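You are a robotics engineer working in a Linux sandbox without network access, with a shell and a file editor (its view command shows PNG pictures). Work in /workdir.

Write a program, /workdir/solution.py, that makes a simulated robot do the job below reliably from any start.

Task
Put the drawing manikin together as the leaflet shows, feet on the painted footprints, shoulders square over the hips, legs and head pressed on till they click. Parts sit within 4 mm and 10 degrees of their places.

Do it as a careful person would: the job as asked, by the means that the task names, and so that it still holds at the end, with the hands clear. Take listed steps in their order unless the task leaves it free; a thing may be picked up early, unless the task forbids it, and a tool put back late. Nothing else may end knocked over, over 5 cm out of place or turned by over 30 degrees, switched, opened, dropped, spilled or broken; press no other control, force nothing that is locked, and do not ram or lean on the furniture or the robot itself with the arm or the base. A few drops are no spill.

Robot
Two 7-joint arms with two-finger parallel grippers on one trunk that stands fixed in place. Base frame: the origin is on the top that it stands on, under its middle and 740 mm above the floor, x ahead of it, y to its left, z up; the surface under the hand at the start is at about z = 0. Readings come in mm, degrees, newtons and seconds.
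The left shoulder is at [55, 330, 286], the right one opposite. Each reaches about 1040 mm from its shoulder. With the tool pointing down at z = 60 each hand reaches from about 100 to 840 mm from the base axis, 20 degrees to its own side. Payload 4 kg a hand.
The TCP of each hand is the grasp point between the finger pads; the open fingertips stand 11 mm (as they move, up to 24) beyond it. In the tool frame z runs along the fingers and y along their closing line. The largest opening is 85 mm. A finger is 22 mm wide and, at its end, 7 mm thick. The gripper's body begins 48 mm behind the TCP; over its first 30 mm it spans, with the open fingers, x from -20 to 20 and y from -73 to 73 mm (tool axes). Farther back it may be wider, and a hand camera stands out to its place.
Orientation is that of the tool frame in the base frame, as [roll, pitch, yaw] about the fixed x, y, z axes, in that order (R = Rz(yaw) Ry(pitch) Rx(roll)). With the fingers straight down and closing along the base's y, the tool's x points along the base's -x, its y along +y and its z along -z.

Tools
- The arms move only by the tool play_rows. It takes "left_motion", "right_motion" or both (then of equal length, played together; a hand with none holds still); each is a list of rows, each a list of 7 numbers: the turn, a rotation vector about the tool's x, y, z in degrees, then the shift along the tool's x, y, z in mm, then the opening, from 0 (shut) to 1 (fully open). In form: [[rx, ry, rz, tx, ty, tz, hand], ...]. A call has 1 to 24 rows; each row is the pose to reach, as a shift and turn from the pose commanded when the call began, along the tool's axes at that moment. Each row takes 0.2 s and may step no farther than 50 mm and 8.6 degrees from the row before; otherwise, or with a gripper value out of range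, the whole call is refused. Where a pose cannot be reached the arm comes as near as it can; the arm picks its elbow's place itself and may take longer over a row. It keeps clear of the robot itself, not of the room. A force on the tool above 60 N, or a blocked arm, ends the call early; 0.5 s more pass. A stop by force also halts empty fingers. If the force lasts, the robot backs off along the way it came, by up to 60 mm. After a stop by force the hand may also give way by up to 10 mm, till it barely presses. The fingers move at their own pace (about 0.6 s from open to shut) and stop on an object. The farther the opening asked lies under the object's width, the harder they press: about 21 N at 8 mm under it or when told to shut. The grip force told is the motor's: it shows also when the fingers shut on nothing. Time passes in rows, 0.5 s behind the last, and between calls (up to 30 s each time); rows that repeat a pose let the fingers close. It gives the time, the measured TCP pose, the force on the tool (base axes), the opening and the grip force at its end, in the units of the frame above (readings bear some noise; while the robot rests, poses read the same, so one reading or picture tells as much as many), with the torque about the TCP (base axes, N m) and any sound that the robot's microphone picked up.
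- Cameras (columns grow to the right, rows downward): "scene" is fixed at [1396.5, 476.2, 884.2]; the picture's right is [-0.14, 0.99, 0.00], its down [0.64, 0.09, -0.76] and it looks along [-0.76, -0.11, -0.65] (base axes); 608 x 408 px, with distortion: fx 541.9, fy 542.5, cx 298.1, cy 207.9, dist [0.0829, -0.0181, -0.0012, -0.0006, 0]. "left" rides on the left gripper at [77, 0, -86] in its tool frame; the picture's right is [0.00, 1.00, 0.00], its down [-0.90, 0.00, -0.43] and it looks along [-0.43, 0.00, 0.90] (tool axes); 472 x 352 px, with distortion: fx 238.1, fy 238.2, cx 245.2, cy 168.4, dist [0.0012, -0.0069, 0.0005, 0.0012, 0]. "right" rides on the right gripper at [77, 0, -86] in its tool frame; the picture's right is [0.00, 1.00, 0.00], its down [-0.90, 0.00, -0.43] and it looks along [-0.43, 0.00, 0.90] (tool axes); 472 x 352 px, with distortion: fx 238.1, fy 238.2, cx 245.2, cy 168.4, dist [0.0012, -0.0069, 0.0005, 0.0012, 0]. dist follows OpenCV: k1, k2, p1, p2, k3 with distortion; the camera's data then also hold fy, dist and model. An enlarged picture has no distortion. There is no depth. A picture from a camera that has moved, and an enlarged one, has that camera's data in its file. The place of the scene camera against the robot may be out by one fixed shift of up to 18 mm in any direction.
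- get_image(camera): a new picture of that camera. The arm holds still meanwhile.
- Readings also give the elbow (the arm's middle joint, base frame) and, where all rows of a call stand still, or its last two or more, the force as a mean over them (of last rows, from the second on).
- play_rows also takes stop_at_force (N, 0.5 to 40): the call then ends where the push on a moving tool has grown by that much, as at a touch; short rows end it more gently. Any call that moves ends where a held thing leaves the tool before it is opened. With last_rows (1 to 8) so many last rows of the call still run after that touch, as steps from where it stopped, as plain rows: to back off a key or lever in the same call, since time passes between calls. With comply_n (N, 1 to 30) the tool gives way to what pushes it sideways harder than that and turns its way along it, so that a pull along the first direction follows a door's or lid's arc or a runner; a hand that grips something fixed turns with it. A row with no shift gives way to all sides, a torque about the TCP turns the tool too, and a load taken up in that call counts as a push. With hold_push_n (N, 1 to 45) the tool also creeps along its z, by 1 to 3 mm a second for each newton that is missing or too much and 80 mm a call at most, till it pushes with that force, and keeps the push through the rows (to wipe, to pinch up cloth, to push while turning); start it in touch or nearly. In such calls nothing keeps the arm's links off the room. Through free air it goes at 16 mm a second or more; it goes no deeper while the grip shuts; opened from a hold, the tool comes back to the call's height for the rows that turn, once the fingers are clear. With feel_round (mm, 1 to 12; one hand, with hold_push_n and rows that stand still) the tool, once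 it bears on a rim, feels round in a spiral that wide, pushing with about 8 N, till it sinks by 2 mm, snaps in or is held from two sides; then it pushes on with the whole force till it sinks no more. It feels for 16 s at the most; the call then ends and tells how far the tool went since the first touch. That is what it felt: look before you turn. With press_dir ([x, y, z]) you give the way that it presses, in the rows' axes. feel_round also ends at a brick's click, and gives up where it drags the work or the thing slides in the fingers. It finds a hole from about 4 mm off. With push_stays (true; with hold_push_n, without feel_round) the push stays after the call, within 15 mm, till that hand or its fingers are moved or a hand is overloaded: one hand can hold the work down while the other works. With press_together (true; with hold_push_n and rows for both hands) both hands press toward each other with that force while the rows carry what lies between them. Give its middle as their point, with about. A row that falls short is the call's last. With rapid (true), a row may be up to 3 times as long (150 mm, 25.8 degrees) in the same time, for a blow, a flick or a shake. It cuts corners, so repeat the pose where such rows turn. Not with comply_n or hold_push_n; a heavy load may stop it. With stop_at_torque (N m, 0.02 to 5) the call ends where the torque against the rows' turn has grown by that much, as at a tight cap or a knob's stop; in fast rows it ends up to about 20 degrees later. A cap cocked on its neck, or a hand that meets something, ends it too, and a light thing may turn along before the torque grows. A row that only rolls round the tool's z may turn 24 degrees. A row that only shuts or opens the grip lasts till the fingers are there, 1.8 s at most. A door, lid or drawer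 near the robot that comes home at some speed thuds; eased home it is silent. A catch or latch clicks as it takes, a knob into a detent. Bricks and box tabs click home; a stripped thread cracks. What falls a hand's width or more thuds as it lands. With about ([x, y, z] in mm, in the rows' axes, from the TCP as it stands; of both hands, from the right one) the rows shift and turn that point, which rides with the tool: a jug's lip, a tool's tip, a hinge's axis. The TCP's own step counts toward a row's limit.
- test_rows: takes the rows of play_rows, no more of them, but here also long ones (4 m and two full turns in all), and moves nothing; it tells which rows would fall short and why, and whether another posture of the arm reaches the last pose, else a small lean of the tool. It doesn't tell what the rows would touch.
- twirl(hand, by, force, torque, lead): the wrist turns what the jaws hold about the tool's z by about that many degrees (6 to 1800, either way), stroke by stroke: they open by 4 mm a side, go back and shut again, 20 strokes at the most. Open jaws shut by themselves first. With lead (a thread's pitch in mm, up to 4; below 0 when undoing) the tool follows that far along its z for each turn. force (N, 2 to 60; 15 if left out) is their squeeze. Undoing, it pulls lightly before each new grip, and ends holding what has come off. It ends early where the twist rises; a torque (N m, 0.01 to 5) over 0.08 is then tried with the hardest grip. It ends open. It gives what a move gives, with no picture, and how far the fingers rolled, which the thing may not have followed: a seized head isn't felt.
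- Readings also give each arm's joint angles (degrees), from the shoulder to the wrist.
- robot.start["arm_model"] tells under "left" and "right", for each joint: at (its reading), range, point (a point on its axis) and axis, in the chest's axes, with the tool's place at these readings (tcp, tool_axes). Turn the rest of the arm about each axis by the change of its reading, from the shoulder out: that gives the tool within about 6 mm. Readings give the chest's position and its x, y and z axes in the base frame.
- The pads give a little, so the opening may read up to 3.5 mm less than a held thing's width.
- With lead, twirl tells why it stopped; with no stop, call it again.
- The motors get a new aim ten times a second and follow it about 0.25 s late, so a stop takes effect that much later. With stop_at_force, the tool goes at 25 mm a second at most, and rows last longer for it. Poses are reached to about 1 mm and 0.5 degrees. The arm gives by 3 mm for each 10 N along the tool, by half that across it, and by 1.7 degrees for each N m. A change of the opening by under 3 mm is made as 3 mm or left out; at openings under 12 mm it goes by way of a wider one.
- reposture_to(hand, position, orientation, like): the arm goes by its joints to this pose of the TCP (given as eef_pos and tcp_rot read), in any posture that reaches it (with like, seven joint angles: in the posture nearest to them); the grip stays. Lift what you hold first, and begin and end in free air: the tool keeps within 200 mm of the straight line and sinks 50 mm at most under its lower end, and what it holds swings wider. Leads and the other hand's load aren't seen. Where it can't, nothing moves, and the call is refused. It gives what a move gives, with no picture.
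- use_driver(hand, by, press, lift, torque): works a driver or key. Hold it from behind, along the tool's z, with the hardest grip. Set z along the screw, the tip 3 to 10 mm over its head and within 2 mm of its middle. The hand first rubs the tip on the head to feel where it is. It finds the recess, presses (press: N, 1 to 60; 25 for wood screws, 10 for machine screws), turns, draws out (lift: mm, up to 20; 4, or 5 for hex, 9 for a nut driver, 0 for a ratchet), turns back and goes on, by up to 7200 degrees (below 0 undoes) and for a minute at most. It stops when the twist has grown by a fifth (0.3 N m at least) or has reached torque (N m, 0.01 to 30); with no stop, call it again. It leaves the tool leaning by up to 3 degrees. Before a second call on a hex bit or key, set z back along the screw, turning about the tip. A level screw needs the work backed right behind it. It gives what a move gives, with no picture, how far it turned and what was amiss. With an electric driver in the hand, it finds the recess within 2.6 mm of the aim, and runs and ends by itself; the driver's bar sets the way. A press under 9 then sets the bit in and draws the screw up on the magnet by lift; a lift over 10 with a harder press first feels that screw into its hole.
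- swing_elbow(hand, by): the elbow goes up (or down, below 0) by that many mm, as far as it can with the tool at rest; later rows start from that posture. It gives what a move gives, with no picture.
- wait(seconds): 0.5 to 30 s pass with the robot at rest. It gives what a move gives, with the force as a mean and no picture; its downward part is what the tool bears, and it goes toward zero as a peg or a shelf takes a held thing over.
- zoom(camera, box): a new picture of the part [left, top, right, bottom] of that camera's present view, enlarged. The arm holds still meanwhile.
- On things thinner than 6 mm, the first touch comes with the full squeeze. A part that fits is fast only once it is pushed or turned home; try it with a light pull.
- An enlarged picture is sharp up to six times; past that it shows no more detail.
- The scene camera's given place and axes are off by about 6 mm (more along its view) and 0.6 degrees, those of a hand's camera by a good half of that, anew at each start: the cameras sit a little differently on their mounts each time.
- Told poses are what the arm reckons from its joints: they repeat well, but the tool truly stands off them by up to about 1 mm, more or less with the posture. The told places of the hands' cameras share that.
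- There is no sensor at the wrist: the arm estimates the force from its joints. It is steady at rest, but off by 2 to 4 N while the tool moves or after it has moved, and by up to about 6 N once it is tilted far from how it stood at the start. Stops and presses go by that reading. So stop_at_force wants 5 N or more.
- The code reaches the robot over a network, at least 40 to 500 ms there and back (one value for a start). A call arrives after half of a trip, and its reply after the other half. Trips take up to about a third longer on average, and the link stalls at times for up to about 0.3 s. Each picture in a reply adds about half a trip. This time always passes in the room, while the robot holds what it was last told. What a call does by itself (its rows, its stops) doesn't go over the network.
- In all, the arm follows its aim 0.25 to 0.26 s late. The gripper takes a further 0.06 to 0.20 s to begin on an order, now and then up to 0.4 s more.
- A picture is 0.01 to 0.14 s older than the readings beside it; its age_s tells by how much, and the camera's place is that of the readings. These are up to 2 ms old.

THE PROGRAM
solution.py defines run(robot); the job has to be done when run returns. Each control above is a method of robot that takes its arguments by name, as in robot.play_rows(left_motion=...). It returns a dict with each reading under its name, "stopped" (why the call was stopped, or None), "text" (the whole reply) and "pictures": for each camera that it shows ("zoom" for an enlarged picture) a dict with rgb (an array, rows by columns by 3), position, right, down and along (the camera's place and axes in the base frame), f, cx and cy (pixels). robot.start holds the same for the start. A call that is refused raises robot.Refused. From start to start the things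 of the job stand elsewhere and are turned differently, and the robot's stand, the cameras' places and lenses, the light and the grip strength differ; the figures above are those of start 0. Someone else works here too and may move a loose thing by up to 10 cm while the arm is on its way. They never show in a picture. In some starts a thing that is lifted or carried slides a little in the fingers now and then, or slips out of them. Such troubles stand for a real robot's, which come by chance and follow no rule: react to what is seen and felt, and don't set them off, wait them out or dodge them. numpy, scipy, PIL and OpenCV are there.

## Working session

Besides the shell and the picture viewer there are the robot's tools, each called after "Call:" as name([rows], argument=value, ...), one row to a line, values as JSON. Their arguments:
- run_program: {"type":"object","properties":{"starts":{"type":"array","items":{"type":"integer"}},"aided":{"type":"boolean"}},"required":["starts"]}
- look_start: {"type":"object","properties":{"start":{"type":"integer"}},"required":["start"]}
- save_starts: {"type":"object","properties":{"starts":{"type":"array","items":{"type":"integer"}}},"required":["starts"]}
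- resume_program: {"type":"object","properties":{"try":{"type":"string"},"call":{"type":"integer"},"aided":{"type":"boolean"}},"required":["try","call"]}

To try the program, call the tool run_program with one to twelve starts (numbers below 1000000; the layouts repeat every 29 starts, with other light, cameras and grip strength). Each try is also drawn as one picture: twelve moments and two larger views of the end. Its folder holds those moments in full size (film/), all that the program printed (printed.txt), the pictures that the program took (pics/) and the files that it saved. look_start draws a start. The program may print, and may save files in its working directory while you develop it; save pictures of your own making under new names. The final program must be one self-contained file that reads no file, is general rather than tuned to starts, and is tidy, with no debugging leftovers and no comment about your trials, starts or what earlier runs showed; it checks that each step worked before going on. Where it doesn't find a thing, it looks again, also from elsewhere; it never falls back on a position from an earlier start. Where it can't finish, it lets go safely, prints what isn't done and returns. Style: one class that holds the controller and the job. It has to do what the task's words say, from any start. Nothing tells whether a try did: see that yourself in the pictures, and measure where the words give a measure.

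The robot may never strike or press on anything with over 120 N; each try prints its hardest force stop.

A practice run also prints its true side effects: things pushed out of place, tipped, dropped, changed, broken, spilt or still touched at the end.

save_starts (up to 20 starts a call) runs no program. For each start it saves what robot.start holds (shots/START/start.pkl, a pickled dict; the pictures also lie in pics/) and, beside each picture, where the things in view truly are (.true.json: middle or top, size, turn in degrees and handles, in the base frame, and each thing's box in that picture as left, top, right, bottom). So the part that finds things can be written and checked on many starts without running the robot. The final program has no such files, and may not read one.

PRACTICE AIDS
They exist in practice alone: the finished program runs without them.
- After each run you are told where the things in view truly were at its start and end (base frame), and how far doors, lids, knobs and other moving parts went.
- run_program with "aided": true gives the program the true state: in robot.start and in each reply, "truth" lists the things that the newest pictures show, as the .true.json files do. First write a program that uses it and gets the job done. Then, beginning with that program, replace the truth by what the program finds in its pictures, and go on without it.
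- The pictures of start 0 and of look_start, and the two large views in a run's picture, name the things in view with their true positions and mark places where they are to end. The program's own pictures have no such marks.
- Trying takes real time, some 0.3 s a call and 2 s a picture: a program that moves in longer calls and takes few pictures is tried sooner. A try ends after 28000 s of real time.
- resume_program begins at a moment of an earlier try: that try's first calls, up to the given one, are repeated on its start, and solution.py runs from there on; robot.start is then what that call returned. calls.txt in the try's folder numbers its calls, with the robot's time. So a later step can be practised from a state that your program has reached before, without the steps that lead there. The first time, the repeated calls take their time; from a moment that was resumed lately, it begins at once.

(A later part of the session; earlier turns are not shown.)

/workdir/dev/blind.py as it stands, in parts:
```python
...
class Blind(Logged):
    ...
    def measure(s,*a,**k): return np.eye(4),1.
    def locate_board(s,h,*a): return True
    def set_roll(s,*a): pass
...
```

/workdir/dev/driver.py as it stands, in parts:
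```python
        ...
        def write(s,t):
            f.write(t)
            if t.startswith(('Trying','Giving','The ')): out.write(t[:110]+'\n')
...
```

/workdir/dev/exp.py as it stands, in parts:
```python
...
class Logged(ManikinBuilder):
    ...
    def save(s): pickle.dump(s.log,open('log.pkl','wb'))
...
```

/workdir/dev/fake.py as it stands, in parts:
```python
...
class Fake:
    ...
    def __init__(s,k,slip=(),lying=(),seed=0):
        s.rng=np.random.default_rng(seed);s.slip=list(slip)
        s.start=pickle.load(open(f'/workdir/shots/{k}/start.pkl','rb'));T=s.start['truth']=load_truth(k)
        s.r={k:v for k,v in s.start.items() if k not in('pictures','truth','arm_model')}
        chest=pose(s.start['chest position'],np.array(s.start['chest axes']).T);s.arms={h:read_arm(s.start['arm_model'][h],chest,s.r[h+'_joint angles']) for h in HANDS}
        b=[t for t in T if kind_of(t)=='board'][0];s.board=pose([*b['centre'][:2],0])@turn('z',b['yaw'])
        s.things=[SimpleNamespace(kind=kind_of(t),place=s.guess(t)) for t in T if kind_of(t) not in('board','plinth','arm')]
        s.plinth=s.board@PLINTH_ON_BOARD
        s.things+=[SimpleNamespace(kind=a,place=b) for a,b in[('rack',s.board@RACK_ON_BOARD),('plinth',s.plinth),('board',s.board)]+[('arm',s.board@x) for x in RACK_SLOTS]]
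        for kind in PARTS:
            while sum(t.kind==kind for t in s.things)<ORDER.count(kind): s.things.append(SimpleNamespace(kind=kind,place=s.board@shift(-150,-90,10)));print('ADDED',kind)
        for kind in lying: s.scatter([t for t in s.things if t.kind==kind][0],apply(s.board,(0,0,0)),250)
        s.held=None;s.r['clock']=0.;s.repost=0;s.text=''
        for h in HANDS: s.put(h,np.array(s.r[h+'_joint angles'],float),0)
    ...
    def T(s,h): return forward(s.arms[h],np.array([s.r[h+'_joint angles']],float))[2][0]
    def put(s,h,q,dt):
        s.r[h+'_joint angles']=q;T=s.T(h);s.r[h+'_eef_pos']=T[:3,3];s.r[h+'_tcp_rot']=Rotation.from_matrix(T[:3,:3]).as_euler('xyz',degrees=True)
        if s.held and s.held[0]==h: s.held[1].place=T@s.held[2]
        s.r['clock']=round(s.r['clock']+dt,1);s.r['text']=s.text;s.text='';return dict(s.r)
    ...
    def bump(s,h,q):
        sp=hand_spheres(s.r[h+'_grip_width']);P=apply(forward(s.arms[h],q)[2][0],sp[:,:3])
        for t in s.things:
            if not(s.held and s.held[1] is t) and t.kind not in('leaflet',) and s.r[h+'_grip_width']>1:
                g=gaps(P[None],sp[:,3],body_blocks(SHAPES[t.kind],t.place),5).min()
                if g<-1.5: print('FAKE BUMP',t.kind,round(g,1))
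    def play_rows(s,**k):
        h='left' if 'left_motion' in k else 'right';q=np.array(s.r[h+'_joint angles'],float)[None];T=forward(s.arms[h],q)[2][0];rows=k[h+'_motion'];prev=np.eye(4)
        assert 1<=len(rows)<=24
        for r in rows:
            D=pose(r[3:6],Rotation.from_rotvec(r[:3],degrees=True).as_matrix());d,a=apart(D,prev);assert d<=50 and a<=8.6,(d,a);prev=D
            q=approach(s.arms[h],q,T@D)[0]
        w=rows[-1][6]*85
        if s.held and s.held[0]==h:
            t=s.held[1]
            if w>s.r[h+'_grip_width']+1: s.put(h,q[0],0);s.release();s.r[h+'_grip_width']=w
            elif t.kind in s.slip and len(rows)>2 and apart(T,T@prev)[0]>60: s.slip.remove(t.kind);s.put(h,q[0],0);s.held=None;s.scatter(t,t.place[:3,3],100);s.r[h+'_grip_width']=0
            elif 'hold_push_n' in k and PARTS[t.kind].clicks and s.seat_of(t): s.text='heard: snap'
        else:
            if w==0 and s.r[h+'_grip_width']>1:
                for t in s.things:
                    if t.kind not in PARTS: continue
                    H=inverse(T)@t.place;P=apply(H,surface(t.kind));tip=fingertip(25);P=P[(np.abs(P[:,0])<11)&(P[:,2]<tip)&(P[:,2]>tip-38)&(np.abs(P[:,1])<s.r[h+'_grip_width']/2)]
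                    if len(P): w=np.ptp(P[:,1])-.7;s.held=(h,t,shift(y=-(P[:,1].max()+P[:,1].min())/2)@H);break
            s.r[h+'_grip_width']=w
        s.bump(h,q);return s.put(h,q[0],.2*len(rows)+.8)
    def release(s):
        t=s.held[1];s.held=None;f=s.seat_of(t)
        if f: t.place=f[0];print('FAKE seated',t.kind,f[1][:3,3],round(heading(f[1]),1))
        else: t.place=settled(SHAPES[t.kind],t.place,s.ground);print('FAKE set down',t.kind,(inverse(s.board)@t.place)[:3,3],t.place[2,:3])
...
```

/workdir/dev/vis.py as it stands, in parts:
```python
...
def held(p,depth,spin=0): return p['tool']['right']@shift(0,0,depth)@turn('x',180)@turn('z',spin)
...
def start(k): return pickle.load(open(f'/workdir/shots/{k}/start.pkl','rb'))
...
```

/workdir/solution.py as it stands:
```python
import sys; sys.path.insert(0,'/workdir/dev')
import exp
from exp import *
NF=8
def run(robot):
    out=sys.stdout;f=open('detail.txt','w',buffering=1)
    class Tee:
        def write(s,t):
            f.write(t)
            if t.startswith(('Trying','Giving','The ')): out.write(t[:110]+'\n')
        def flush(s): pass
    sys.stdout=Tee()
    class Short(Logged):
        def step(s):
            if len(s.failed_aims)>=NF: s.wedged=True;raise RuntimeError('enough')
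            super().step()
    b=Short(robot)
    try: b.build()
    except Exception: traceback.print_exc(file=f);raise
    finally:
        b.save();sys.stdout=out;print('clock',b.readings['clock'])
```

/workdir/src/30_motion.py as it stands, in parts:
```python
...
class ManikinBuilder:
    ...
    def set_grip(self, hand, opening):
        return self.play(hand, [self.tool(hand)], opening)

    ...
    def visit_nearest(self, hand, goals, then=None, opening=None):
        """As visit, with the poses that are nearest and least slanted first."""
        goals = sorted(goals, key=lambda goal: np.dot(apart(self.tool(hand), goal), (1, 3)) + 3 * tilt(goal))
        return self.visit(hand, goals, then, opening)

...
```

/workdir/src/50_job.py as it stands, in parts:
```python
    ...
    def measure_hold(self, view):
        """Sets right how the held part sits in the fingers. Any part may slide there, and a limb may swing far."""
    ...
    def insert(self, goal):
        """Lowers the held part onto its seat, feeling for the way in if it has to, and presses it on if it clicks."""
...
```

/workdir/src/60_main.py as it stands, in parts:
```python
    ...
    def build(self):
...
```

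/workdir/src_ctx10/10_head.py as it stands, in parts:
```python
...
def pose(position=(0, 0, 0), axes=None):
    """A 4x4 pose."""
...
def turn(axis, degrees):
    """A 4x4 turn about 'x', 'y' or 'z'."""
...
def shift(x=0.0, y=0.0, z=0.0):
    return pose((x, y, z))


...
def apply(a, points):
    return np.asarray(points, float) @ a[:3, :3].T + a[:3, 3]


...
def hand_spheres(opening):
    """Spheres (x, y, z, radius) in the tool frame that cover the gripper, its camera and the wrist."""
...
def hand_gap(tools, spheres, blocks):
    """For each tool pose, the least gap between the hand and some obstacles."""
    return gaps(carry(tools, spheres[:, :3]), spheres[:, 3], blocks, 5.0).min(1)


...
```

```bash
cd /workdir/dev; python3 - <<'E'
s=open('fake.py').read()
s=s.replace("s.held=None;s.r['clock']=0.;","s.held=s.also=None;s.r['clock']=0.;")
s=s.replace("if not(s.held and s.held[1] is t) and t.kind","if not any(x and x[0]==h and x[1] is t for x in(s.held,s.also)) and t.kind")
s=s.replace("            if w>s.r[h+'_grip_width']+1: s.put(h,q[0],0);s.release();s.r[h+'_grip_width']=w\n",
"            if w>s.r[h+'_grip_width']+1 and s.also: s.held,s.also=s.also,None;s.r[h+'_grip_width']=w;print('FAKE handed over',s.T(h)[:3,3],s.T(h)[:3,2].round(2).tolist(),s.T(s.held[0])[:3,2].round(2).tolist(),'gap',s.hand_gap())\n            elif w>s.r[h+'_grip_width']+1: s.put(h,q[0],0);s.release();s.r[h+'_grip_width']=w\n")
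s=s.replace("""        else:
            if w==0 and""","""        elif s.also and s.also[0]==h:
            if w>s.r[h+'_grip_width']+1: s.also=None;s.r[h+'_grip_width']=w
        else:
            if w==0 and""")
s=s.replace("if len(P): w=np.ptp(P[:,1])-.7;s.held=(h,t,shift(y=-(P[:,1].max()+P[:,1].min())/2)@H);break",
"if len(P): w=np.ptp(P[:,1])-.7;setattr(s,'also' if s.held else 'held',(h,t,shift(y=-(P[:,1].max()+P[:,1].min())/2)@H));break")
s=s.replace("    def play_rows(s,**k):","""    def hand_gap(s):
        a,b=[(apply(s.T(h),sp[:,:3]),sp[:,3]) for h in HANDS for sp in[hand_spheres(s.r[h+'_grip_width'])]]
        return round(float((cdist(a[0],b[0])-a[1][:,None]-b[1]).min()),1)
    def play_rows(s,**k):""")
open('fake.py','w').write(s)
s=open('blind.py').read()
s=s.replace("    def locate_board(","    def measure_hold(s,v): pass\n    def locate_board(")
open('blind.py','w').write(s)
E
export OMP_NUM_THREADS=1
(timeout 560 python3 blind.py "[0,3]" lying=arm > /tmp/b1.txt 2>&1 &) ; timeout 560 python3 blind.py "[21,28]" lying=arm > /tmp/b2.txt 2>&1; sleep 5; cat /tmp/b1.txt /tmp/b2.txt | grep -v "FAKE seated [lhbcn]" | cut -c1-400
```

```text
/tmp/built_12171.py:1008: UserWarning: Gimbal lock detected. Setting third angle to zero since it is not possible to uniquely determine all angles.
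  reply = getattr(self.robot, name)(**arguments)
-- 0 FAKE scatter arm [   2.4 -106.5   14.5] up [0.3 1.  0.1]
grip arm None; FAKE seated arm [-0. -0. -1.] 0.0
grip arm (261, 4); plan stand_off ['arm'] 2 9; FAKE handed over [425.4  66.9 224. ] [-0.71, 0.7, -0.0] [0.0, 0.0, -1.0] gap 32.3
FAKE seated arm [ 0. -0. -1.] -0.0
The manikin is put together.
END 374.7 cpu 114 rep 30 seated 9
/tmp/built_12172.py:1008: UserWarning: Gimbal lock detected. Setting third angle to zero since it is not possible to uniquely determine all angles.
  reply = getattr(self.robot, name)(**arguments)
-- 21 FAKE scatter arm [   2.4 -106.5   14.5] up [0.3 1.  0.1]
grip arm None; FAKE seated arm [-0. -0. -1.] 0.0
grip arm (261, 4); plan stand_off ['arm'] 2 9; FAKE handed over [425.4  66.9 224. ] [-0.71, 0.7, -0.0] [0.0, 0.0, -1.0] gap 32.3
FAKE seated arm [ 0. -0. -1.] -0.0
The manikin is put together.
END 358.0 cpu 87 rep 21 seated 9
-- 28 FAKE scatter arm [   2.4 -106.5   14.5] up [0.3 1.  0.1]
grip arm None; FAKE seated arm [-0. -0. -1.] -0.0
grip arm (263, 4); FAKE handed over [408.1  68.6 224. ] [-0.27, 0.96, -0.0] [0.0, 0.0, -1.0] gap 32.3
FAKE seated arm [ 0. -0. -1.] -0.0
The manikin is put together.
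END 343.7 cpu 105 rep 17 seated 9
```

```bash
cd /workdir; cat src/17_parts.py; cat src/40_look.py
```

```text
# ---------------------------------------------------------------- parts

def part(seats, rests_on, entry, sites, spins=1, flips=False, clicks=False, drops=(0,)):
    """How a part joins the figure.

    seats: its poses on the plinth; rests_on: the parts that show where that is; entry: how far it slides on;
    sites: where to grip it, as x, z and the widths across y and x; spins and flips: how it may be turned;
    drops: how far above its seat it may be left to slide down its peg."""
    return SimpleNamespace(seats=seats, rests_on=rests_on, entry=entry, sites=sites, spins=spins, flips=flips,
                           clicks=clicks, drops=drops)


PARTS = {
    "leg": part([shift(x, 0, 20) for x in (-14, 14)], ["plinth"], 12, [(0, 110, 22.7, 22.7), (0, 48, 17.5, 17.5)],
                clicks=True),
    "hips": part([shift(z=148.3)], ["leg"], 10.7, [(0, 10, 32, 53.6), (0, 19, 30.5, 52)], spins=2),
    "ball": part([shift(z=178.4)], ["hips"], 32, [(0, 10, 27.5, 27.5)], spins=12, flips=True, drops=(0, 6)),
    "chest": part([shift(z=198.4)], ["hips", "ball"], 12, [(0, 40, 33.8, 56.6)], spins=2),
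    "arm": part([turn("z", a) @ shift(19.1, 0, 249.4) for a in (0, 180)], ["chest"], 10,
                [(20.5, -4, 18.8, 18.8), (20.5, -26, 16, 16), (20.5, -62, 13, 13)]),
    "neck": part([shift(z=249.4)], ["chest"], 22.3, [(0, 6, 15, 15)], spins=12, flips=True, drops=(0, 4, 8)),
    "head": part([shift(z=261.4)], ["chest", "neck"], 10.3, [(0, 19, 27, 27)], spins=12, clicks=True),
}
LIMBS = ("leg", "arm")
ORDER = [kind for kind in PARTS for _ in PARTS[kind].seats]
RACK_SLOTS = [RACK_ON_BOARD @ turn("z", a) @ shift(19.1, 0, 125.3) @ turn("y", 3) for a in (0, 180)]
STATIONS = np.array([(0, -20, 10), (230, -20, 10), (-230, -20, 10), (120, -150, 10), (-120, -150, 10), (120, 90, 10),
                     (-120, 90, 10), (400, -120, 10), (-400, -120, 10), (380, 120, 10), (-380, 120, 10)], float)


@cache
def symmetries(kind):
    """The poses in which a part fills the same room as it does unmoved."""
    spins = [turn("z", 360 * i / PARTS[kind].spins) for i in range(PARTS[kind].spins)]
    flip = shift(z=SHAPES[kind].points[:, 2].max()) @ turn("x", 180)
    return spins + [spin @ flip for spin in spins if PARTS[kind].flips]


def tilt(poses):
    """How far tools are from pointing straight down."""
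    return np.degrees(np.arccos(np.clip(-poses[..., 2, 2], -1, 1)))


def is_upright(kind, place):
    """Whether a part stands as it does in the figure."""
    return place[2, 2] > 0.98 or (PARTS[kind].flips and place[2, 2] < -0.98)


def is_hanging(thing):
    """Whether a loose thing is an arm on the rack."""
    return thing.kind == "arm" and thing.place[2, 3] > 100


def grips_of(thing):
    """Ways to grip a part as it rests: tool poses in its frame, each with its width, site and drawback."""
    up, found = thing.place[2, :3], []
    level = np.degrees(np.arctan2(up[1], up[0])) if np.hypot(*up[:2]) > 0.2 else 0.0
    for rank, (x, z, across_y, across_x) in enumerate(PARTS[thing.kind].sites):
        for spin in np.arange(0, 360, 15) + level if across_y == across_x else (0, 90, 180, 270):
            width = across_x if spin % 180 == 90 else across_y
            for lean in range(-165, 181, 15):
                site = shift(x, 0, z) @ turn("z", spin) @ turn("y", lean) @ turn("x", 180)
                if tilt(thing.place @ site) < 62 and abs(up @ site[:3, 1]) < 0.45:
                    found += [SimpleNamespace(tool=site @ shift(off, 0, depth - fingertip(width)), width=width, site=site,
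                                              drawback=25 * rank + (width - across_y) + 120 / depth + 8 * abs(off))
                              for depth in (2.5, 4.5, 6, 8, 11, 15) for off in (0, -4, 4, -7, 7)]
    return found


def room_blocks(workplace):
    """The table, and the wall with its shelf, brackets and peg rail, round the place where the board belongs."""
    boxes = [((-2000, -2000, -500), (2000, 2000, 0)), ((-2000, 531, 0), (2000, 1500, 2000)),
             ((-2000, 290, 737), (2000, 1500, 2000)), ((-520, 516, 410), (120, 1500, 495))]
    boxes += [((x - 60, 390, 590), (x + 60, 1500, 800)) for x in (-620, 620)]
    pegs = [rod(*apply(workplace, [(x, 530, 450), (x, 447, 464)]), 13) for x in (-400, -200, 0)]
    return [block(workplace @ pose(np.add(low, high) / 2), np.subtract(high, low) / 2) for low, high in boxes] + pegs

    # ------------------------------------------------------------ looking

    def look(self, hand, points=None, margin=0.0):
        """A view from a hand's camera, enlarged to some points with so many mm round them."""
        whole = self.robot.start["pictures"][hand]
        size = np.array(whole["rgb"].shape[1::-1], float)
        low, high = np.zeros(2), size
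        if points is not None:
            local = apply(inverse(self.tool(hand) @ self.mount[hand]), np.reshape(points, (-1, 3)))
            scale = whole["f"] / np.maximum(local[:, 2:], 30)
            pixels = local[:, :2] * scale + (whole["cx"], whole["cy"])
            low = np.clip((pixels - margin * scale).min(0), 0, size - 30)
            high = np.clip((pixels + margin * scale).max(0), low + 30, size)
        picture = self.call("zoom", camera=hand, box=[*low.tolist(), *high.tolist()])["pictures"]["zoom"]
        view = read_view(picture, self.tool(hand) @ self.mount[hand])
        view.hiders = [(shape(self.width(h)), self.tool(h), 1.5) for h in HANDS for shape in (finger_pads, finger_links)]
        view.load = [] if self.held is None else [(SHAPES[self.held.kind], self.held.place, 1.5)]
        return view

    def preview(self, hand, tool):
        """A view that tells what a hand's camera would see from a tool pose, past the fingers and what they hold."""
        view = read_view(self.robot.start["pictures"][hand], tool @ self.mount[hand])
        if self.held is not None:
            view.hiders = [(shape(self.width(hand)), tool, 1.5) for shape in (finger_pads, finger_links)]
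            view.hiders.append((SHAPES[self.held.kind], tool @ self.held.hold, 1.5))
        return view

    def look_at(self, hand, things, margin):
        return self.look(hand, joined(things).points, margin)

    def amid(self, views, things, grow=1.5):
        """The views, with all else that is known to be there, grown by so much, hiding these things."""
        others = [(SHAPES[t.kind], t.place, 6.0 if t.kind == "leaflet" else grow) for t in self.loose + self.figure
                  if t.kind != "stud" and not any(t is s for s in things)]
        carried = any(t is self.held for t in things)
        return [changed(view, hiders=view.hiders + others + ([] if carried else view.load)) for view in views]

    def measure(self, views, things, pivot, doubt, reach=4.0, enough=0.8, grow=1.5):
        """The motion that brings things from where they are thought to be to where the views show them.

        Also tells the share of their outline that agrees with the views then."""
        return best_fit(self.amid(views, things, grow), joined(things), pivot, doubt, reach, enough)

    def calibrate(self, hand):
        """Finds where the hand's camera sits, from the finger pads that it sees."""
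        width, tool = self.width(hand), self.tool(hand)
        views = [self.look(hand, apply(tool, (0, side * (width / 2 + 5), fingertip(width) - 15)), 30) for side in (-1, 1)]
        views = [changed(view, camera=CAMERA_MOUNT, hiders=[(finger_links(width), np.eye(4), 1.0)]) for view in views]
        pads = finger_pads(width)
        for start in [shift(x, y) for x in (-4, 0, 4) for y in (-4, 0, 4)]:
            place = fit(views, pads, CAMERA_MOUNT, (4, 4, 4, 0.01, 0.01, 0.01), 5, start)
            share = np.mean([agreement([view], pads, place) for view in views])
            if share > self.mount_share[hand]:
                self.mount[hand], self.mount_share[hand] = inverse(place) @ CAMERA_MOUNT, share

    def face(self, hand, target, distance):
        """Brings a hand's camera to where it sees a point from above. Tells whether it got there."""
        aim = apply(CAMERA_MOUNT, (0, -0.1 * distance, distance))
        goals = [pose(target) @ turn("z", yaw) @ turn("y", 180 + lean) @ pose(-aim)
                 for yaw in range(0, 360, 30) for lean in (0, -18, 18)]
        return self.visit_nearest(hand, goals, opening=None if self.held else MAX_OPENING)

    # ------------------------------------------------------------ finding the parts

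    def ground(self, points):
        """The height of table, board or plinth under some points."""
        on_board = (np.abs(apply(inverse(self.board), points)[..., :2]) < (380, 150)).all(-1)
        on_plinth = np.linalg.norm((points - self.figure[0].place[:3, 3])[..., :2], axis=-1) < 60
        return np.where(on_plinth, 30.0, 10.0 * on_board)

    def wood_in(self, hand, view):
        """The maps of the wood in a view that no known thing accounts for."""
        fixtures = [(SHAPES[t.kind], t.place, 3.0) for t in self.figure + self.loose if t.kind in ("plinth", "rack")]
        view = self.amid([changed(view, hiders=view.hiders + fixtures)], [])[0]
        return wood_maps(view, self.board, self.grey[hand])

    def refine(self, view, small, maps, guess, enough=0.0):
        """A part fitted to a view from a guess, with the merit of that fit; most parts are to be found upright."""
        body, place = SHAPES[guess.kind], guess.place
        standing = abs(place[2, 2]) > 0.999
        if standing:
            place = shift(z=self.ground(place[:3, 3]) - apply(place, body.points)[:, 2].min()) @ place
        thing, pivot = SimpleNamespace(kind=guess.kind, place=place), pose(apply(place, body.centre))
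        doubt = (2.3, 2.3, 0.8, *[0.2 if standing else 5] * 2, 5)
        moved, thing.share = self.measure([view], [thing], pivot, doubt, enough=enough)
        thing.place = moved @ place
        _, covered, size = slide(small, maps, body, thing.place, 0)
        seen = ((silhouette(small, body, thing.place) % 3 > 0) & maps.any(2)).sum()
        thing.upright = thing.kind == "stud" or is_upright(thing.kind, thing.place)
        thing.merit = min(covered / max(maps.sum(2).clip(0).sum(), 1), 1) + thing.share + 0.1 * thing.upright
        thing.sound = thing.share > 0.75 or (thing.share > 0.4 and covered > 0.5 * seen and seen > 0.3 * size)
        return thing

    def likely_poses(self, kind, spot):
        """The ways in which a part may rest at a spot, each with its centre over the origin."""
        poses, body = list(rest_poses(kind)), SHAPES[kind]
        local = apply(inverse(self.board), spot)[:2]
        beyond = np.abs(local) - (380, 150)
        if abs(beyond.max()) < 30 and kind not in LIMBS:
            outward = self.board[:3, :2] @ (np.sign(local) * (beyond == beyond.max()))
            for angle in (18, 34):
                lean = pose(axes=Rotation.from_rotvec(angle * np.cross(UP, outward), degrees=True).as_matrix())
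                leaning = [lean @ rest for rest in rest_poses(kind) if is_upright(kind, rest)]
                poses += [shift(*-apply(p, body.centre)[:2], -apply(p, body.points)[:, 2].min()) @ p for p in leaning]
        return poses

    def guesses(self, small, maps, patch):
        """The kinds and poses of the missing parts whose outlines cover a patch of wood best."""
        found, reach = [], int(np.sqrt(patch.mask.sum())) + 8
        for kind in [kind for kind in PARTS if kind in self.sought()]:
            for rest in self.likely_poses(kind, patch.middle):
                height = apply(rest, SHAPES[kind].centre)[2]
                floor = self.ground(on_level(small, patch.pixel, height + 10))
                place = pose(on_level(small, patch.pixel, height + floor) - height * UP) @ rest
                place, covered, _ = slide(small, maps, SHAPES[kind], place, reach)
                found.append((covered * (1.1 if is_upright(kind, place) else 1), kind, place))
        found.sort(key=lambda entry: -entry[0])
        best = []
        for covered, kind, place in found[:150]:
            if len(best) < 9 and covered > 0.6 * found[0][0] and all(
                    kind != other or difference(kind, place, pose_) > (17 if kind != "leg" else 32) for other, pose_ in best):
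                best.append((kind, place))
        for kind, place in best:
            body = SHAPES[kind]
            for step in (5, 2):
                pivot = pose(apply(place, body.centre))
                turns = [pivot @ turn("z", yaw) @ inverse(pivot) @ place for yaw in (0, -step, step)]
                place = max((slide(small, maps, body, each, 6) for each in turns), key=lambda slid: slid[1])[0]
            yield SimpleNamespace(kind=kind, place=self.let_down(small, body, place))
            if np.ptp(self.ground(apply(place, body.points))) > 0 and kind in LIMBS:
                yield SimpleNamespace(kind=kind, place=settled(body, place, self.ground))

    def let_down(self, view, body, place):
        """A body's pose, moved along the line of sight till it touches the ground."""
        for _ in range(3):
            points, centre = apply(place, body.points), apply(place, body.centre)
            height = centre[2] - 0.9 * (points[:, 2] - self.ground(points)).min()
            place = pose(on_level(view, project(view, centre)[0], height) - centre) @ place
        return place

    def identify(self, hand, view, spot, presumed=None):
        """What a view shows at a spot, where some known part may be presumed.

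        Tells the part, or None, and whether there is any wood at all."""
        small = shrunk(view, min(1.2 * project(view, spot)[1] / view.f, 1.0))
        maps, pixel = self.wood_in(hand, small), project(small, spot)[0]
        patch = min(wood_patches(small, maps), default=None,
                    key=lambda patch: cdist([pixel[::-1]], np.argwhere(patch.mask)).min())
        guesses = [presumed] if presumed else []
        if patch is not None:
            maps = np.where(cv2.dilate(patch.mask.astype(np.uint8), disc(3))[..., None], maps, np.minimum(maps, 0))
            if patch.area < 90:
                guesses.append(SimpleNamespace(kind="stud", place=pose(on_level(small, patch.pixel, 15) - 5 * UP)))
        found = [self.refine(view, small, maps, guess, 0.7) for guess in guesses]
        if patch is not None and patch.area > 60 and not any(t.upright and t.merit > 1.62 for t in found):
            found += [self.refine(view, small, maps, guess) for guess in self.guesses(small, maps, patch)]
            found.sort(key=lambda thing: -thing.merit)
            found += [self.refine(view, small, maps, thing, 0.75) for thing in found[:2]]
        return max((thing for thing in found if thing.sound), key=lambda thing: thing.merit, default=None), patch is not None

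    def missing(self):
        """The kinds of the parts that the figure still lacks, in their order."""
        left = list(ORDER)
        for thing in self.figure[1:]:
            left.remove(thing.kind)
        return left

    def sought(self):
        """The kinds of the parts that may be lying about."""
        return self.missing() + ([self.unchecked.kind] if self.unchecked else [])

    def forget(self, thing):
        self.loose = [t for t in self.loose if t is not thing]

    def recheck(self, hand, thing, strict):
        """Looks whether a known part is still where it was. Unless strict, a poor view doesn't overrule a good one."""
        self.forget(thing)
        points = apply(thing.place, SHAPES[thing.kind].points)
        found, wood = self.identify(hand, self.look(hand, points, 22), points.mean(0), thing)
        if wood and not strict and (found is None or found.merit < min(thing.merit, SURE)):
            found = thing
        elif found is not None and found.kind == thing.kind:
            place = min((found.place @ same for same in symmetries(thing.kind)), key=lambda p: turning(p, thing.place))
            thing.place, thing.merit, found = place, found.merit, thing
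        self.loose += [found] if found else []

    def check_rack(self, hand, whole):
        """Looks for arms in those slots of the rack in which none is known."""
        for slot in RACK_SLOTS:
            arm = SimpleNamespace(kind="arm", place=self.board @ slot)
            vacant = all(apart(t.place, arm.place)[0] > 15 for t in self.loose)
            if vacant and in_sight(whole, joined([arm]).points).all():
                moved, share = self.measure([self.look_at(hand, [arm], 15)], [arm], arm.place, (3, 3, 1, 2, 2, 3), enough=0.5)
                if share > 0.4:
                    self.loose.append(changed(arm, place=moved @ arm.place, merit=2))

    def take_grey(self, hand, whole):
        """Notes the tint that the grey board has in a hand's camera."""
        bare = board_top(whole, self.board) & uncovered(self.amid([whole], [])[0]) & (whole.image.max(2) < 245)
        if bare.sum() > 6000:
            self.grey[hand] = np.median(tints(whole.image[bare]), 0)

    def scan(self, hand, target=None):
        """Brings what is known of the parts in a hand's sight up to date, or of those round one part only."""
        whole = self.look(hand)
        if target is None and len(self.overviews) < 7:
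            self.overviews.append(whole)
            self.find_leaflet()
        self.take_grey(hand, whole)
        if target is None and not self.has_found(["arm"]):
            self.check_rack(hand, whole)

        def wanted(point):
            return target is None or np.linalg.norm((point - target.place[:3, 3])[:2]) < 150

        for thing in [t for t in self.loose if t.kind in PARTS and not is_hanging(t) and wanted(t.place[:3, 3])]:
            if thing is target or in_sight(self.amid([whole], [thing])[0], joined([thing]).points).mean() > 0.9:
                self.recheck(hand, thing, thing is target)
        tried = []
        for _ in range(20):
            patches = [patch for patch in wood_patches(whole, self.wood_in(hand, whole))
                       if wanted(patch.middle) and patch.area > (0 if target else 60)
                       and not any((mask & patch.mask).sum() > 0.7 * (mask | patch.mask).sum() for mask in tried)]
            if not patches:
                break
            tried.append(patches[0].mask)
            found, _ = self.identify(hand, self.look(hand, patches[0].corners, 25), patches[0].middle)
            self.loose += [found] if found else []

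    # ------------------------------------------------------------ the workplace

    def fixtures(self):
        """The things that go with the board."""
        return self.figure + [t for t in self.loose if t.kind == "rack" or is_hanging(t)]

    def place_board(self, board):
        for thing in self.fixtures():
            thing.place = board @ inverse(self.board) @ thing.place
        self.board = self.workplace = board

    def fit_board(self, views, doubt, reach, enough):
        """Lays the board and what goes with it on the edges in some views. Tells how well they agree."""
        things = [SimpleNamespace(kind="board", place=self.board)] + self.fixtures()
        moved, share = self.measure(views, things, self.board, doubt, reach, enough)
        self.place_board(level(moved @ self.board))
        return share

    def locate_board(self, hand, spans=(50, 50, 7)):
        """Sets the board's place right from a hand's camera. Tells whether the board shows there."""
        whole, before = self.look(hand), self.board
        board, share = best_stand([changed(whole, hiders=whole.hiders + whole.load)], board_pairs(8), before, spans, (5, 5, 1))
        if share > 0.2:
            self.place_board(board)
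            self.fit_board([whole], (8, 8, 0.1, 0.05, 0.05, 2), 16, 0.0)
            views = [whole] + [self.look_at(hand, [t], 20) for t in self.fixtures()
                               if t.kind not in PARTS and in_sight(whole, joined([t]).points).mean() > 0.5]
            if self.fit_board(views, (3, 3, 0.5, 0.05, 0.05, 1), 5, 0.7) > 0.25:
                return True
        self.place_board(before)
        return False

    def find_board_again(self):
        """Looks whether the board has been shifted with all that stands on it; the room stays where it is."""
        workplace, self.surprises = self.workplace, 0
        found = self.face(self.hand, apply(self.board, STATIONS[0]), 400) and self.locate_board(self.hand, (110, 110, 14))
        self.workplace = workplace
        if found:
            self.scan(self.hand)

    def look_at_scene(self):
        height, width = self.robot.start["pictures"]["scene"]["rgb"].shape[:2]
        picture = self.call("zoom", camera="scene", box=[0, 0, width, height])["pictures"]["zoom"]
        axes = np.column_stack([picture[name] for name in ("right", "down", "along")])
        return read_view(picture, squared(pose(picture["position"], axes)))

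    def find_workplace(self):
        """Finds the board, roughly from where the cameras are and then closely with the hand that is farther off."""
        scene, views = self.look_at_scene(), [self.look(hand) for hand in HANDS]
        rough, _ = best_stand([shrunk(view, 0.5) for view in [scene] + views], board_pairs(20), shift(440),
                              (440, 800, 180), (20, 20, 4))
        rough, _ = best_stand([scene], board_pairs(8), rough, (40, 40, 6), (5, 5, 1))
        self.place_board(rough)
        self.near, self.far = sorted(HANDS, key=lambda hand: np.linalg.norm(self.arms[hand].shoulder - rough[:3, 3]))
        self.hand, end = self.far, np.sign(apply(inverse(rough), self.arms[self.far].shoulder)[0])
        for x in (170, 260, 80):
            if self.face(self.far, apply(rough, (end * x, 0, 10)), 400):
                self.calibrate(self.far)
                if self.locate_board(self.far):
                    scene.camera = self.board @ inverse(rough) @ scene.camera
                    self.overviews = [scene] + views
                    return
        raise RuntimeError("the work board is not to be seen")

    def find_leaflet(self):
        """Finds the leaflet behind the board in all the wide views taken so far."""
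        place, _ = best_stand(self.overviews, leaflet_pairs(10), self.board @ shift(y=230), (300, 70, 21), (10, 10, 3))
        place, _ = best_stand(self.overviews, leaflet_pairs(5), place, (12, 12, 3), (3, 3, 1))
        self.loose = [t for t in self.loose if t.kind != "leaflet"] + [SimpleNamespace(kind="leaflet", place=place)]
```

```bash
cd /workdir; cat /tmp/b1.txt | tail -8 | cut -c1-300; cat > dev/driver_drop.py <<'E'
import sys; sys.path.insert(0,'/workdir/dev')
import exp
from exp import *
NF=9
KIND='arm'
def run(robot):
    out=sys.stdout;f=open('detail.txt','w',buffering=1)
    class Tee:
        def write(s,t):
            f.write(t)
            if t.startswith(('Trying','Giving','The ')): out.write(t[:110]+'\n')
        def flush(s): pass
    sys.stdout=Tee()
    rng=np.random.default_rng(int(abs(sum(robot.start['left_joint angles']))*10))
    class Short(Logged):
        skip=int(rng.integers(2)) if KIND in('arm','leg') else 0
        def step(s):
            if len(s.failed_aims)>=NF: s.wedged=True;raise RuntimeError('enough')
            super().step()
        def place_held(s):
            if s.held.kind==KIND and s.held.attempts==0:
                s.skip-=1
                if s.skip==-1:
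                    t=s.held;p=apply(s.board,(rng.uniform(70,200)*rng.choice([-1,1]),rng.uniform(-110,-20),170))
                    s.visit_nearest(s.hand,[pose(p)@turn('z',y)@turn('x',180) for y in range(0,360,45)])
                    s.held=None;s.set_grip(s.hand,40);s.last_seen=[p];raise RuntimeError('DROPPED on purpose')
            super().place_held()
    b=Short(robot)
    try: b.build()
    except Exception: traceback.print_exc(file=f);raise
    finally:
        b.save();sys.stdout=out;print('clock',b.readings['clock'])
E
cp dev/driver_drop.py solution.py
```

```text
FAKE seated chest [ 0.  0. -1.] -0.0
grip arm None; FAKE seated arm [-0. -0. -1.] 0.0
grip arm (261, 4); plan stand_off ['arm'] 2 9; FAKE handed over [425.4  66.9 224. ] [-0.71, 0.7, -0.0] [0.0, 0.0, -1.0] gap 32.3
FAKE seated arm [ 0. -0. -1.] -0.0
FAKE seated neck [ 0. -0. -1.] 120.0
plan stand_off ['head'] 3 12; plan stand_off ['head'] 3 10; FAKE seated head [ 0.  0. -1.] -150.0
The manikin is put together.
END 374.7 cpu 114 rep 30 seated 9
```

Call:
run_program(starts=[0,2,5], aided=true)

```text
start 0: the program ran to its end; ended at 985 s after 379 calls; force stops 0; side effects: none; picture: runs/035_start0/film.png
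truly, at the start (base frame, mm): manikin hips middle [221.0, 255.0, 41.0], turned -79.0 degrees; waist ball middle [529.0, 277.0, 20.0], turned -59.0 degrees; manikin chest middle [315.0, 286.0, 47.0], turned 38.0 degrees; manikin arm middle [549.0, 539.0, 81.0], turned -135.0 degrees; manikin arm middle [592.0, 583.0, 81.0], turned 45.0 degrees; manikin neck middle [485.0, 489.0, 16.0], turned 166.0 degrees; manikin leg middle [278.0, 351.0, 80.0], turned -88.0 degrees; manikin leg middle [274.0, 184.0, 80.0], turned 55.0 degrees; manikin head middle [774.0, 497.0, 28.0], turned 158.0 degrees; leaflet middle [272.0, 595.0, 133.0], turned 41.0 degrees; weighted plinth middle [429.0, 349.0, 26.0], turned 45.0 degrees; manikin work board middle [450.0, 327.0, 68.0], turned 45.0 degrees
truly, at the end (base frame, mm): manikin hips middle [429.0, 349.0, 189.0], turned -135.0 degrees; waist ball middle [430.0, 349.0, 198.0], turned -17.0 degrees; manikin chest middle [429.0, 349.0, 244.0], turned 41.0 degrees; manikin arm middle [406.0, 329.0, 204.0], turned -139.0 degrees; manikin arm middle [453.0, 369.0, 204.0], turned 41.0 degrees; manikin neck middle [429.0, 349.0, 264.0], turned 179.0 degrees; manikin leg middle [426.0, 332.0, 100.0], turned 45.0 degrees; manikin leg middle [446.0, 352.0, 100.0], turned 45.0 degrees; manikin head middle [430.0, 349.0, 288.0], turned -137.0 degrees; weighted plinth middle [429.0, 349.0, 26.0], turned 45.0 degrees; manikin work board middle [450.0, 327.0, 68.0], turned 45.0 degrees
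Trying again: DROPPED on purpose.
Trying again: the fingers missed the arm.
Trying again: the arm has not stayed on its seat.
Trying again: the arm finds no way there.
Trying again: the arm finds no way there.
Trying again: the arm finds no way there.
Trying again: the hand can't get at the arm.
Trying again: the seat of the head is not where it was.
The manikin is put together.
clock 985.1

start 2: the program ran to its end; ended at 944 s after 401 calls; force stops 0; side effects: none; picture: runs/035_start2/film.png
truly, at the start (base frame, mm): manikin hips middle [253.0, 123.0, 41.0], turned 67.0 degrees; waist ball middle [413.0, 212.0, 20.0], turned -159.0 degrees; manikin chest middle [492.0, 198.0, 47.0], turned 101.0 degrees; manikin arm middle [549.0, 539.0, 81.0], turned -135.0 degrees; manikin arm middle [592.0, 583.0, 81.0], turned 45.0 degrees; manikin neck middle [522.0, 627.0, 6.0], turned 40.0 degrees; manikin leg middle [313.0, 231.0, 80.0], turned -32.0 degrees; manikin leg middle [11.0, 135.0, 20.0], turned 113.0 degrees; manikin head middle [617.0, 530.0, 28.0], turned -91.0 degrees; leaflet middle [257.0, 566.0, 133.0], turned 41.0 degrees; weighted plinth middle [429.0, 349.0, 26.0], turned 45.0 degrees; manikin work board middle [450.0, 327.0, 68.0], turned 45.0 degrees
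truly, at the end (base frame, mm): manikin hips middle [429.0, 353.0, 189.0], turned 41.0 degrees; waist ball middle [429.0, 353.0, 198.0], turned 143.0 degrees; manikin chest middle [429.0, 353.0, 244.0], turned 45.0 degrees; manikin arm middle [451.0, 375.0, 204.0], turned 45.0 degrees; manikin arm middle [407.0, 331.0, 204.0], turned -135.0 degrees; manikin neck middle [429.0, 353.0, 264.0], turned -68.0 degrees; manikin leg middle [446.0, 355.0, 100.0], turned 41.0 degrees; manikin leg middle [425.0, 336.0, 100.0], turned 41.0 degrees; manikin head middle [429.0, 353.0, 288.0], turned -45.0 degrees; weighted plinth middle [429.0, 353.0, 26.0], turned 41.0 degrees; manikin work board middle [451.0, 328.0, 68.0], turned 45.0 degrees; leaflet middle [257.0, 566.0, 133.0], turned 41.0 degrees
Trying again: DROPPED on purpose.
Trying again: the hand has no room to take the neck.
The manikin is put together.
clock 944.2

start 5: the program ran to its end; ended at 1016 s after 443 calls; force stops 0; side effects: none; picture: runs/035_start5/film.png
truly, at the start (base frame, mm): manikin hips middle [735.0, -576.0, 41.0], turned 137.0 degrees; waist ball middle [486.0, -544.0, 20.0], turned 100.0 degrees; manikin chest middle [456.0, -146.0, 47.0], turned 55.0 degrees; manikin arm middle [239.0, -229.0, 81.0], turned -45.0 degrees; manikin arm middle [195.0, -185.0, 81.0], turned 135.0 degrees; manikin neck middle [327.0, -296.0, 16.0], turned 46.0 degrees; manikin leg middle [481.0, -443.0, 80.0], turned -4.0 degrees; manikin leg middle [580.0, -502.0, 80.0], turned 169.0 degrees; manikin head middle [236.0, -324.0, 28.0], turned -44.0 degrees; weighted plinth middle [429.0, -349.0, 26.0], turned 135.0 degrees; manikin work board middle [450.0, -327.0, 68.0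], turned 135.0 degrees; leaflet middle [307.0, -604.0, 133.0], turned 140.0 degrees
truly, at the end (base frame, mm): manikin hips middle [426.0, -352.0, 189.0], turned -38.0 degrees; waist ball middle [426.0, -352.0, 198.0], turned 149.0 degrees; manikin chest middle [426.0, -352.0, 244.0], turned -39.0 degrees; manikin arm middle [402.0, -333.0, 204.0], turned 141.0 degrees; manikin arm middle [450.0, -372.0, 204.0], turned -39.0 degrees; manikin neck middle [426.0, -352.0, 264.0], turned 39.0 degrees; manikin leg middle [444.0, -354.0, 100.0], turned 135.0 degrees; manikin leg middle [421.0, -336.0, 100.0], turned 142.0 degrees; manikin head middle [426.0, -352.0, 288.0], turned 13.0 degrees; manikin work board middle [450.0, -327.0, 68.0], turned 135.0 degrees; weighted plinth middle [426.0, -352.0, 26.0], turned 142.0 degrees
Trying again: the seat of the hips is not where it was.
Trying again: the arm has left the fingers.
Trying again: the arm finds no way there.
Trying again: the arm is not where it was.
Trying again: the arm is not where it was.
Trying again: the arm is not where it was.
Trying again: the arm is not where it was.
Trying again: the hand can't get at the head.
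The manikin is put together.
clock 1016.4
```

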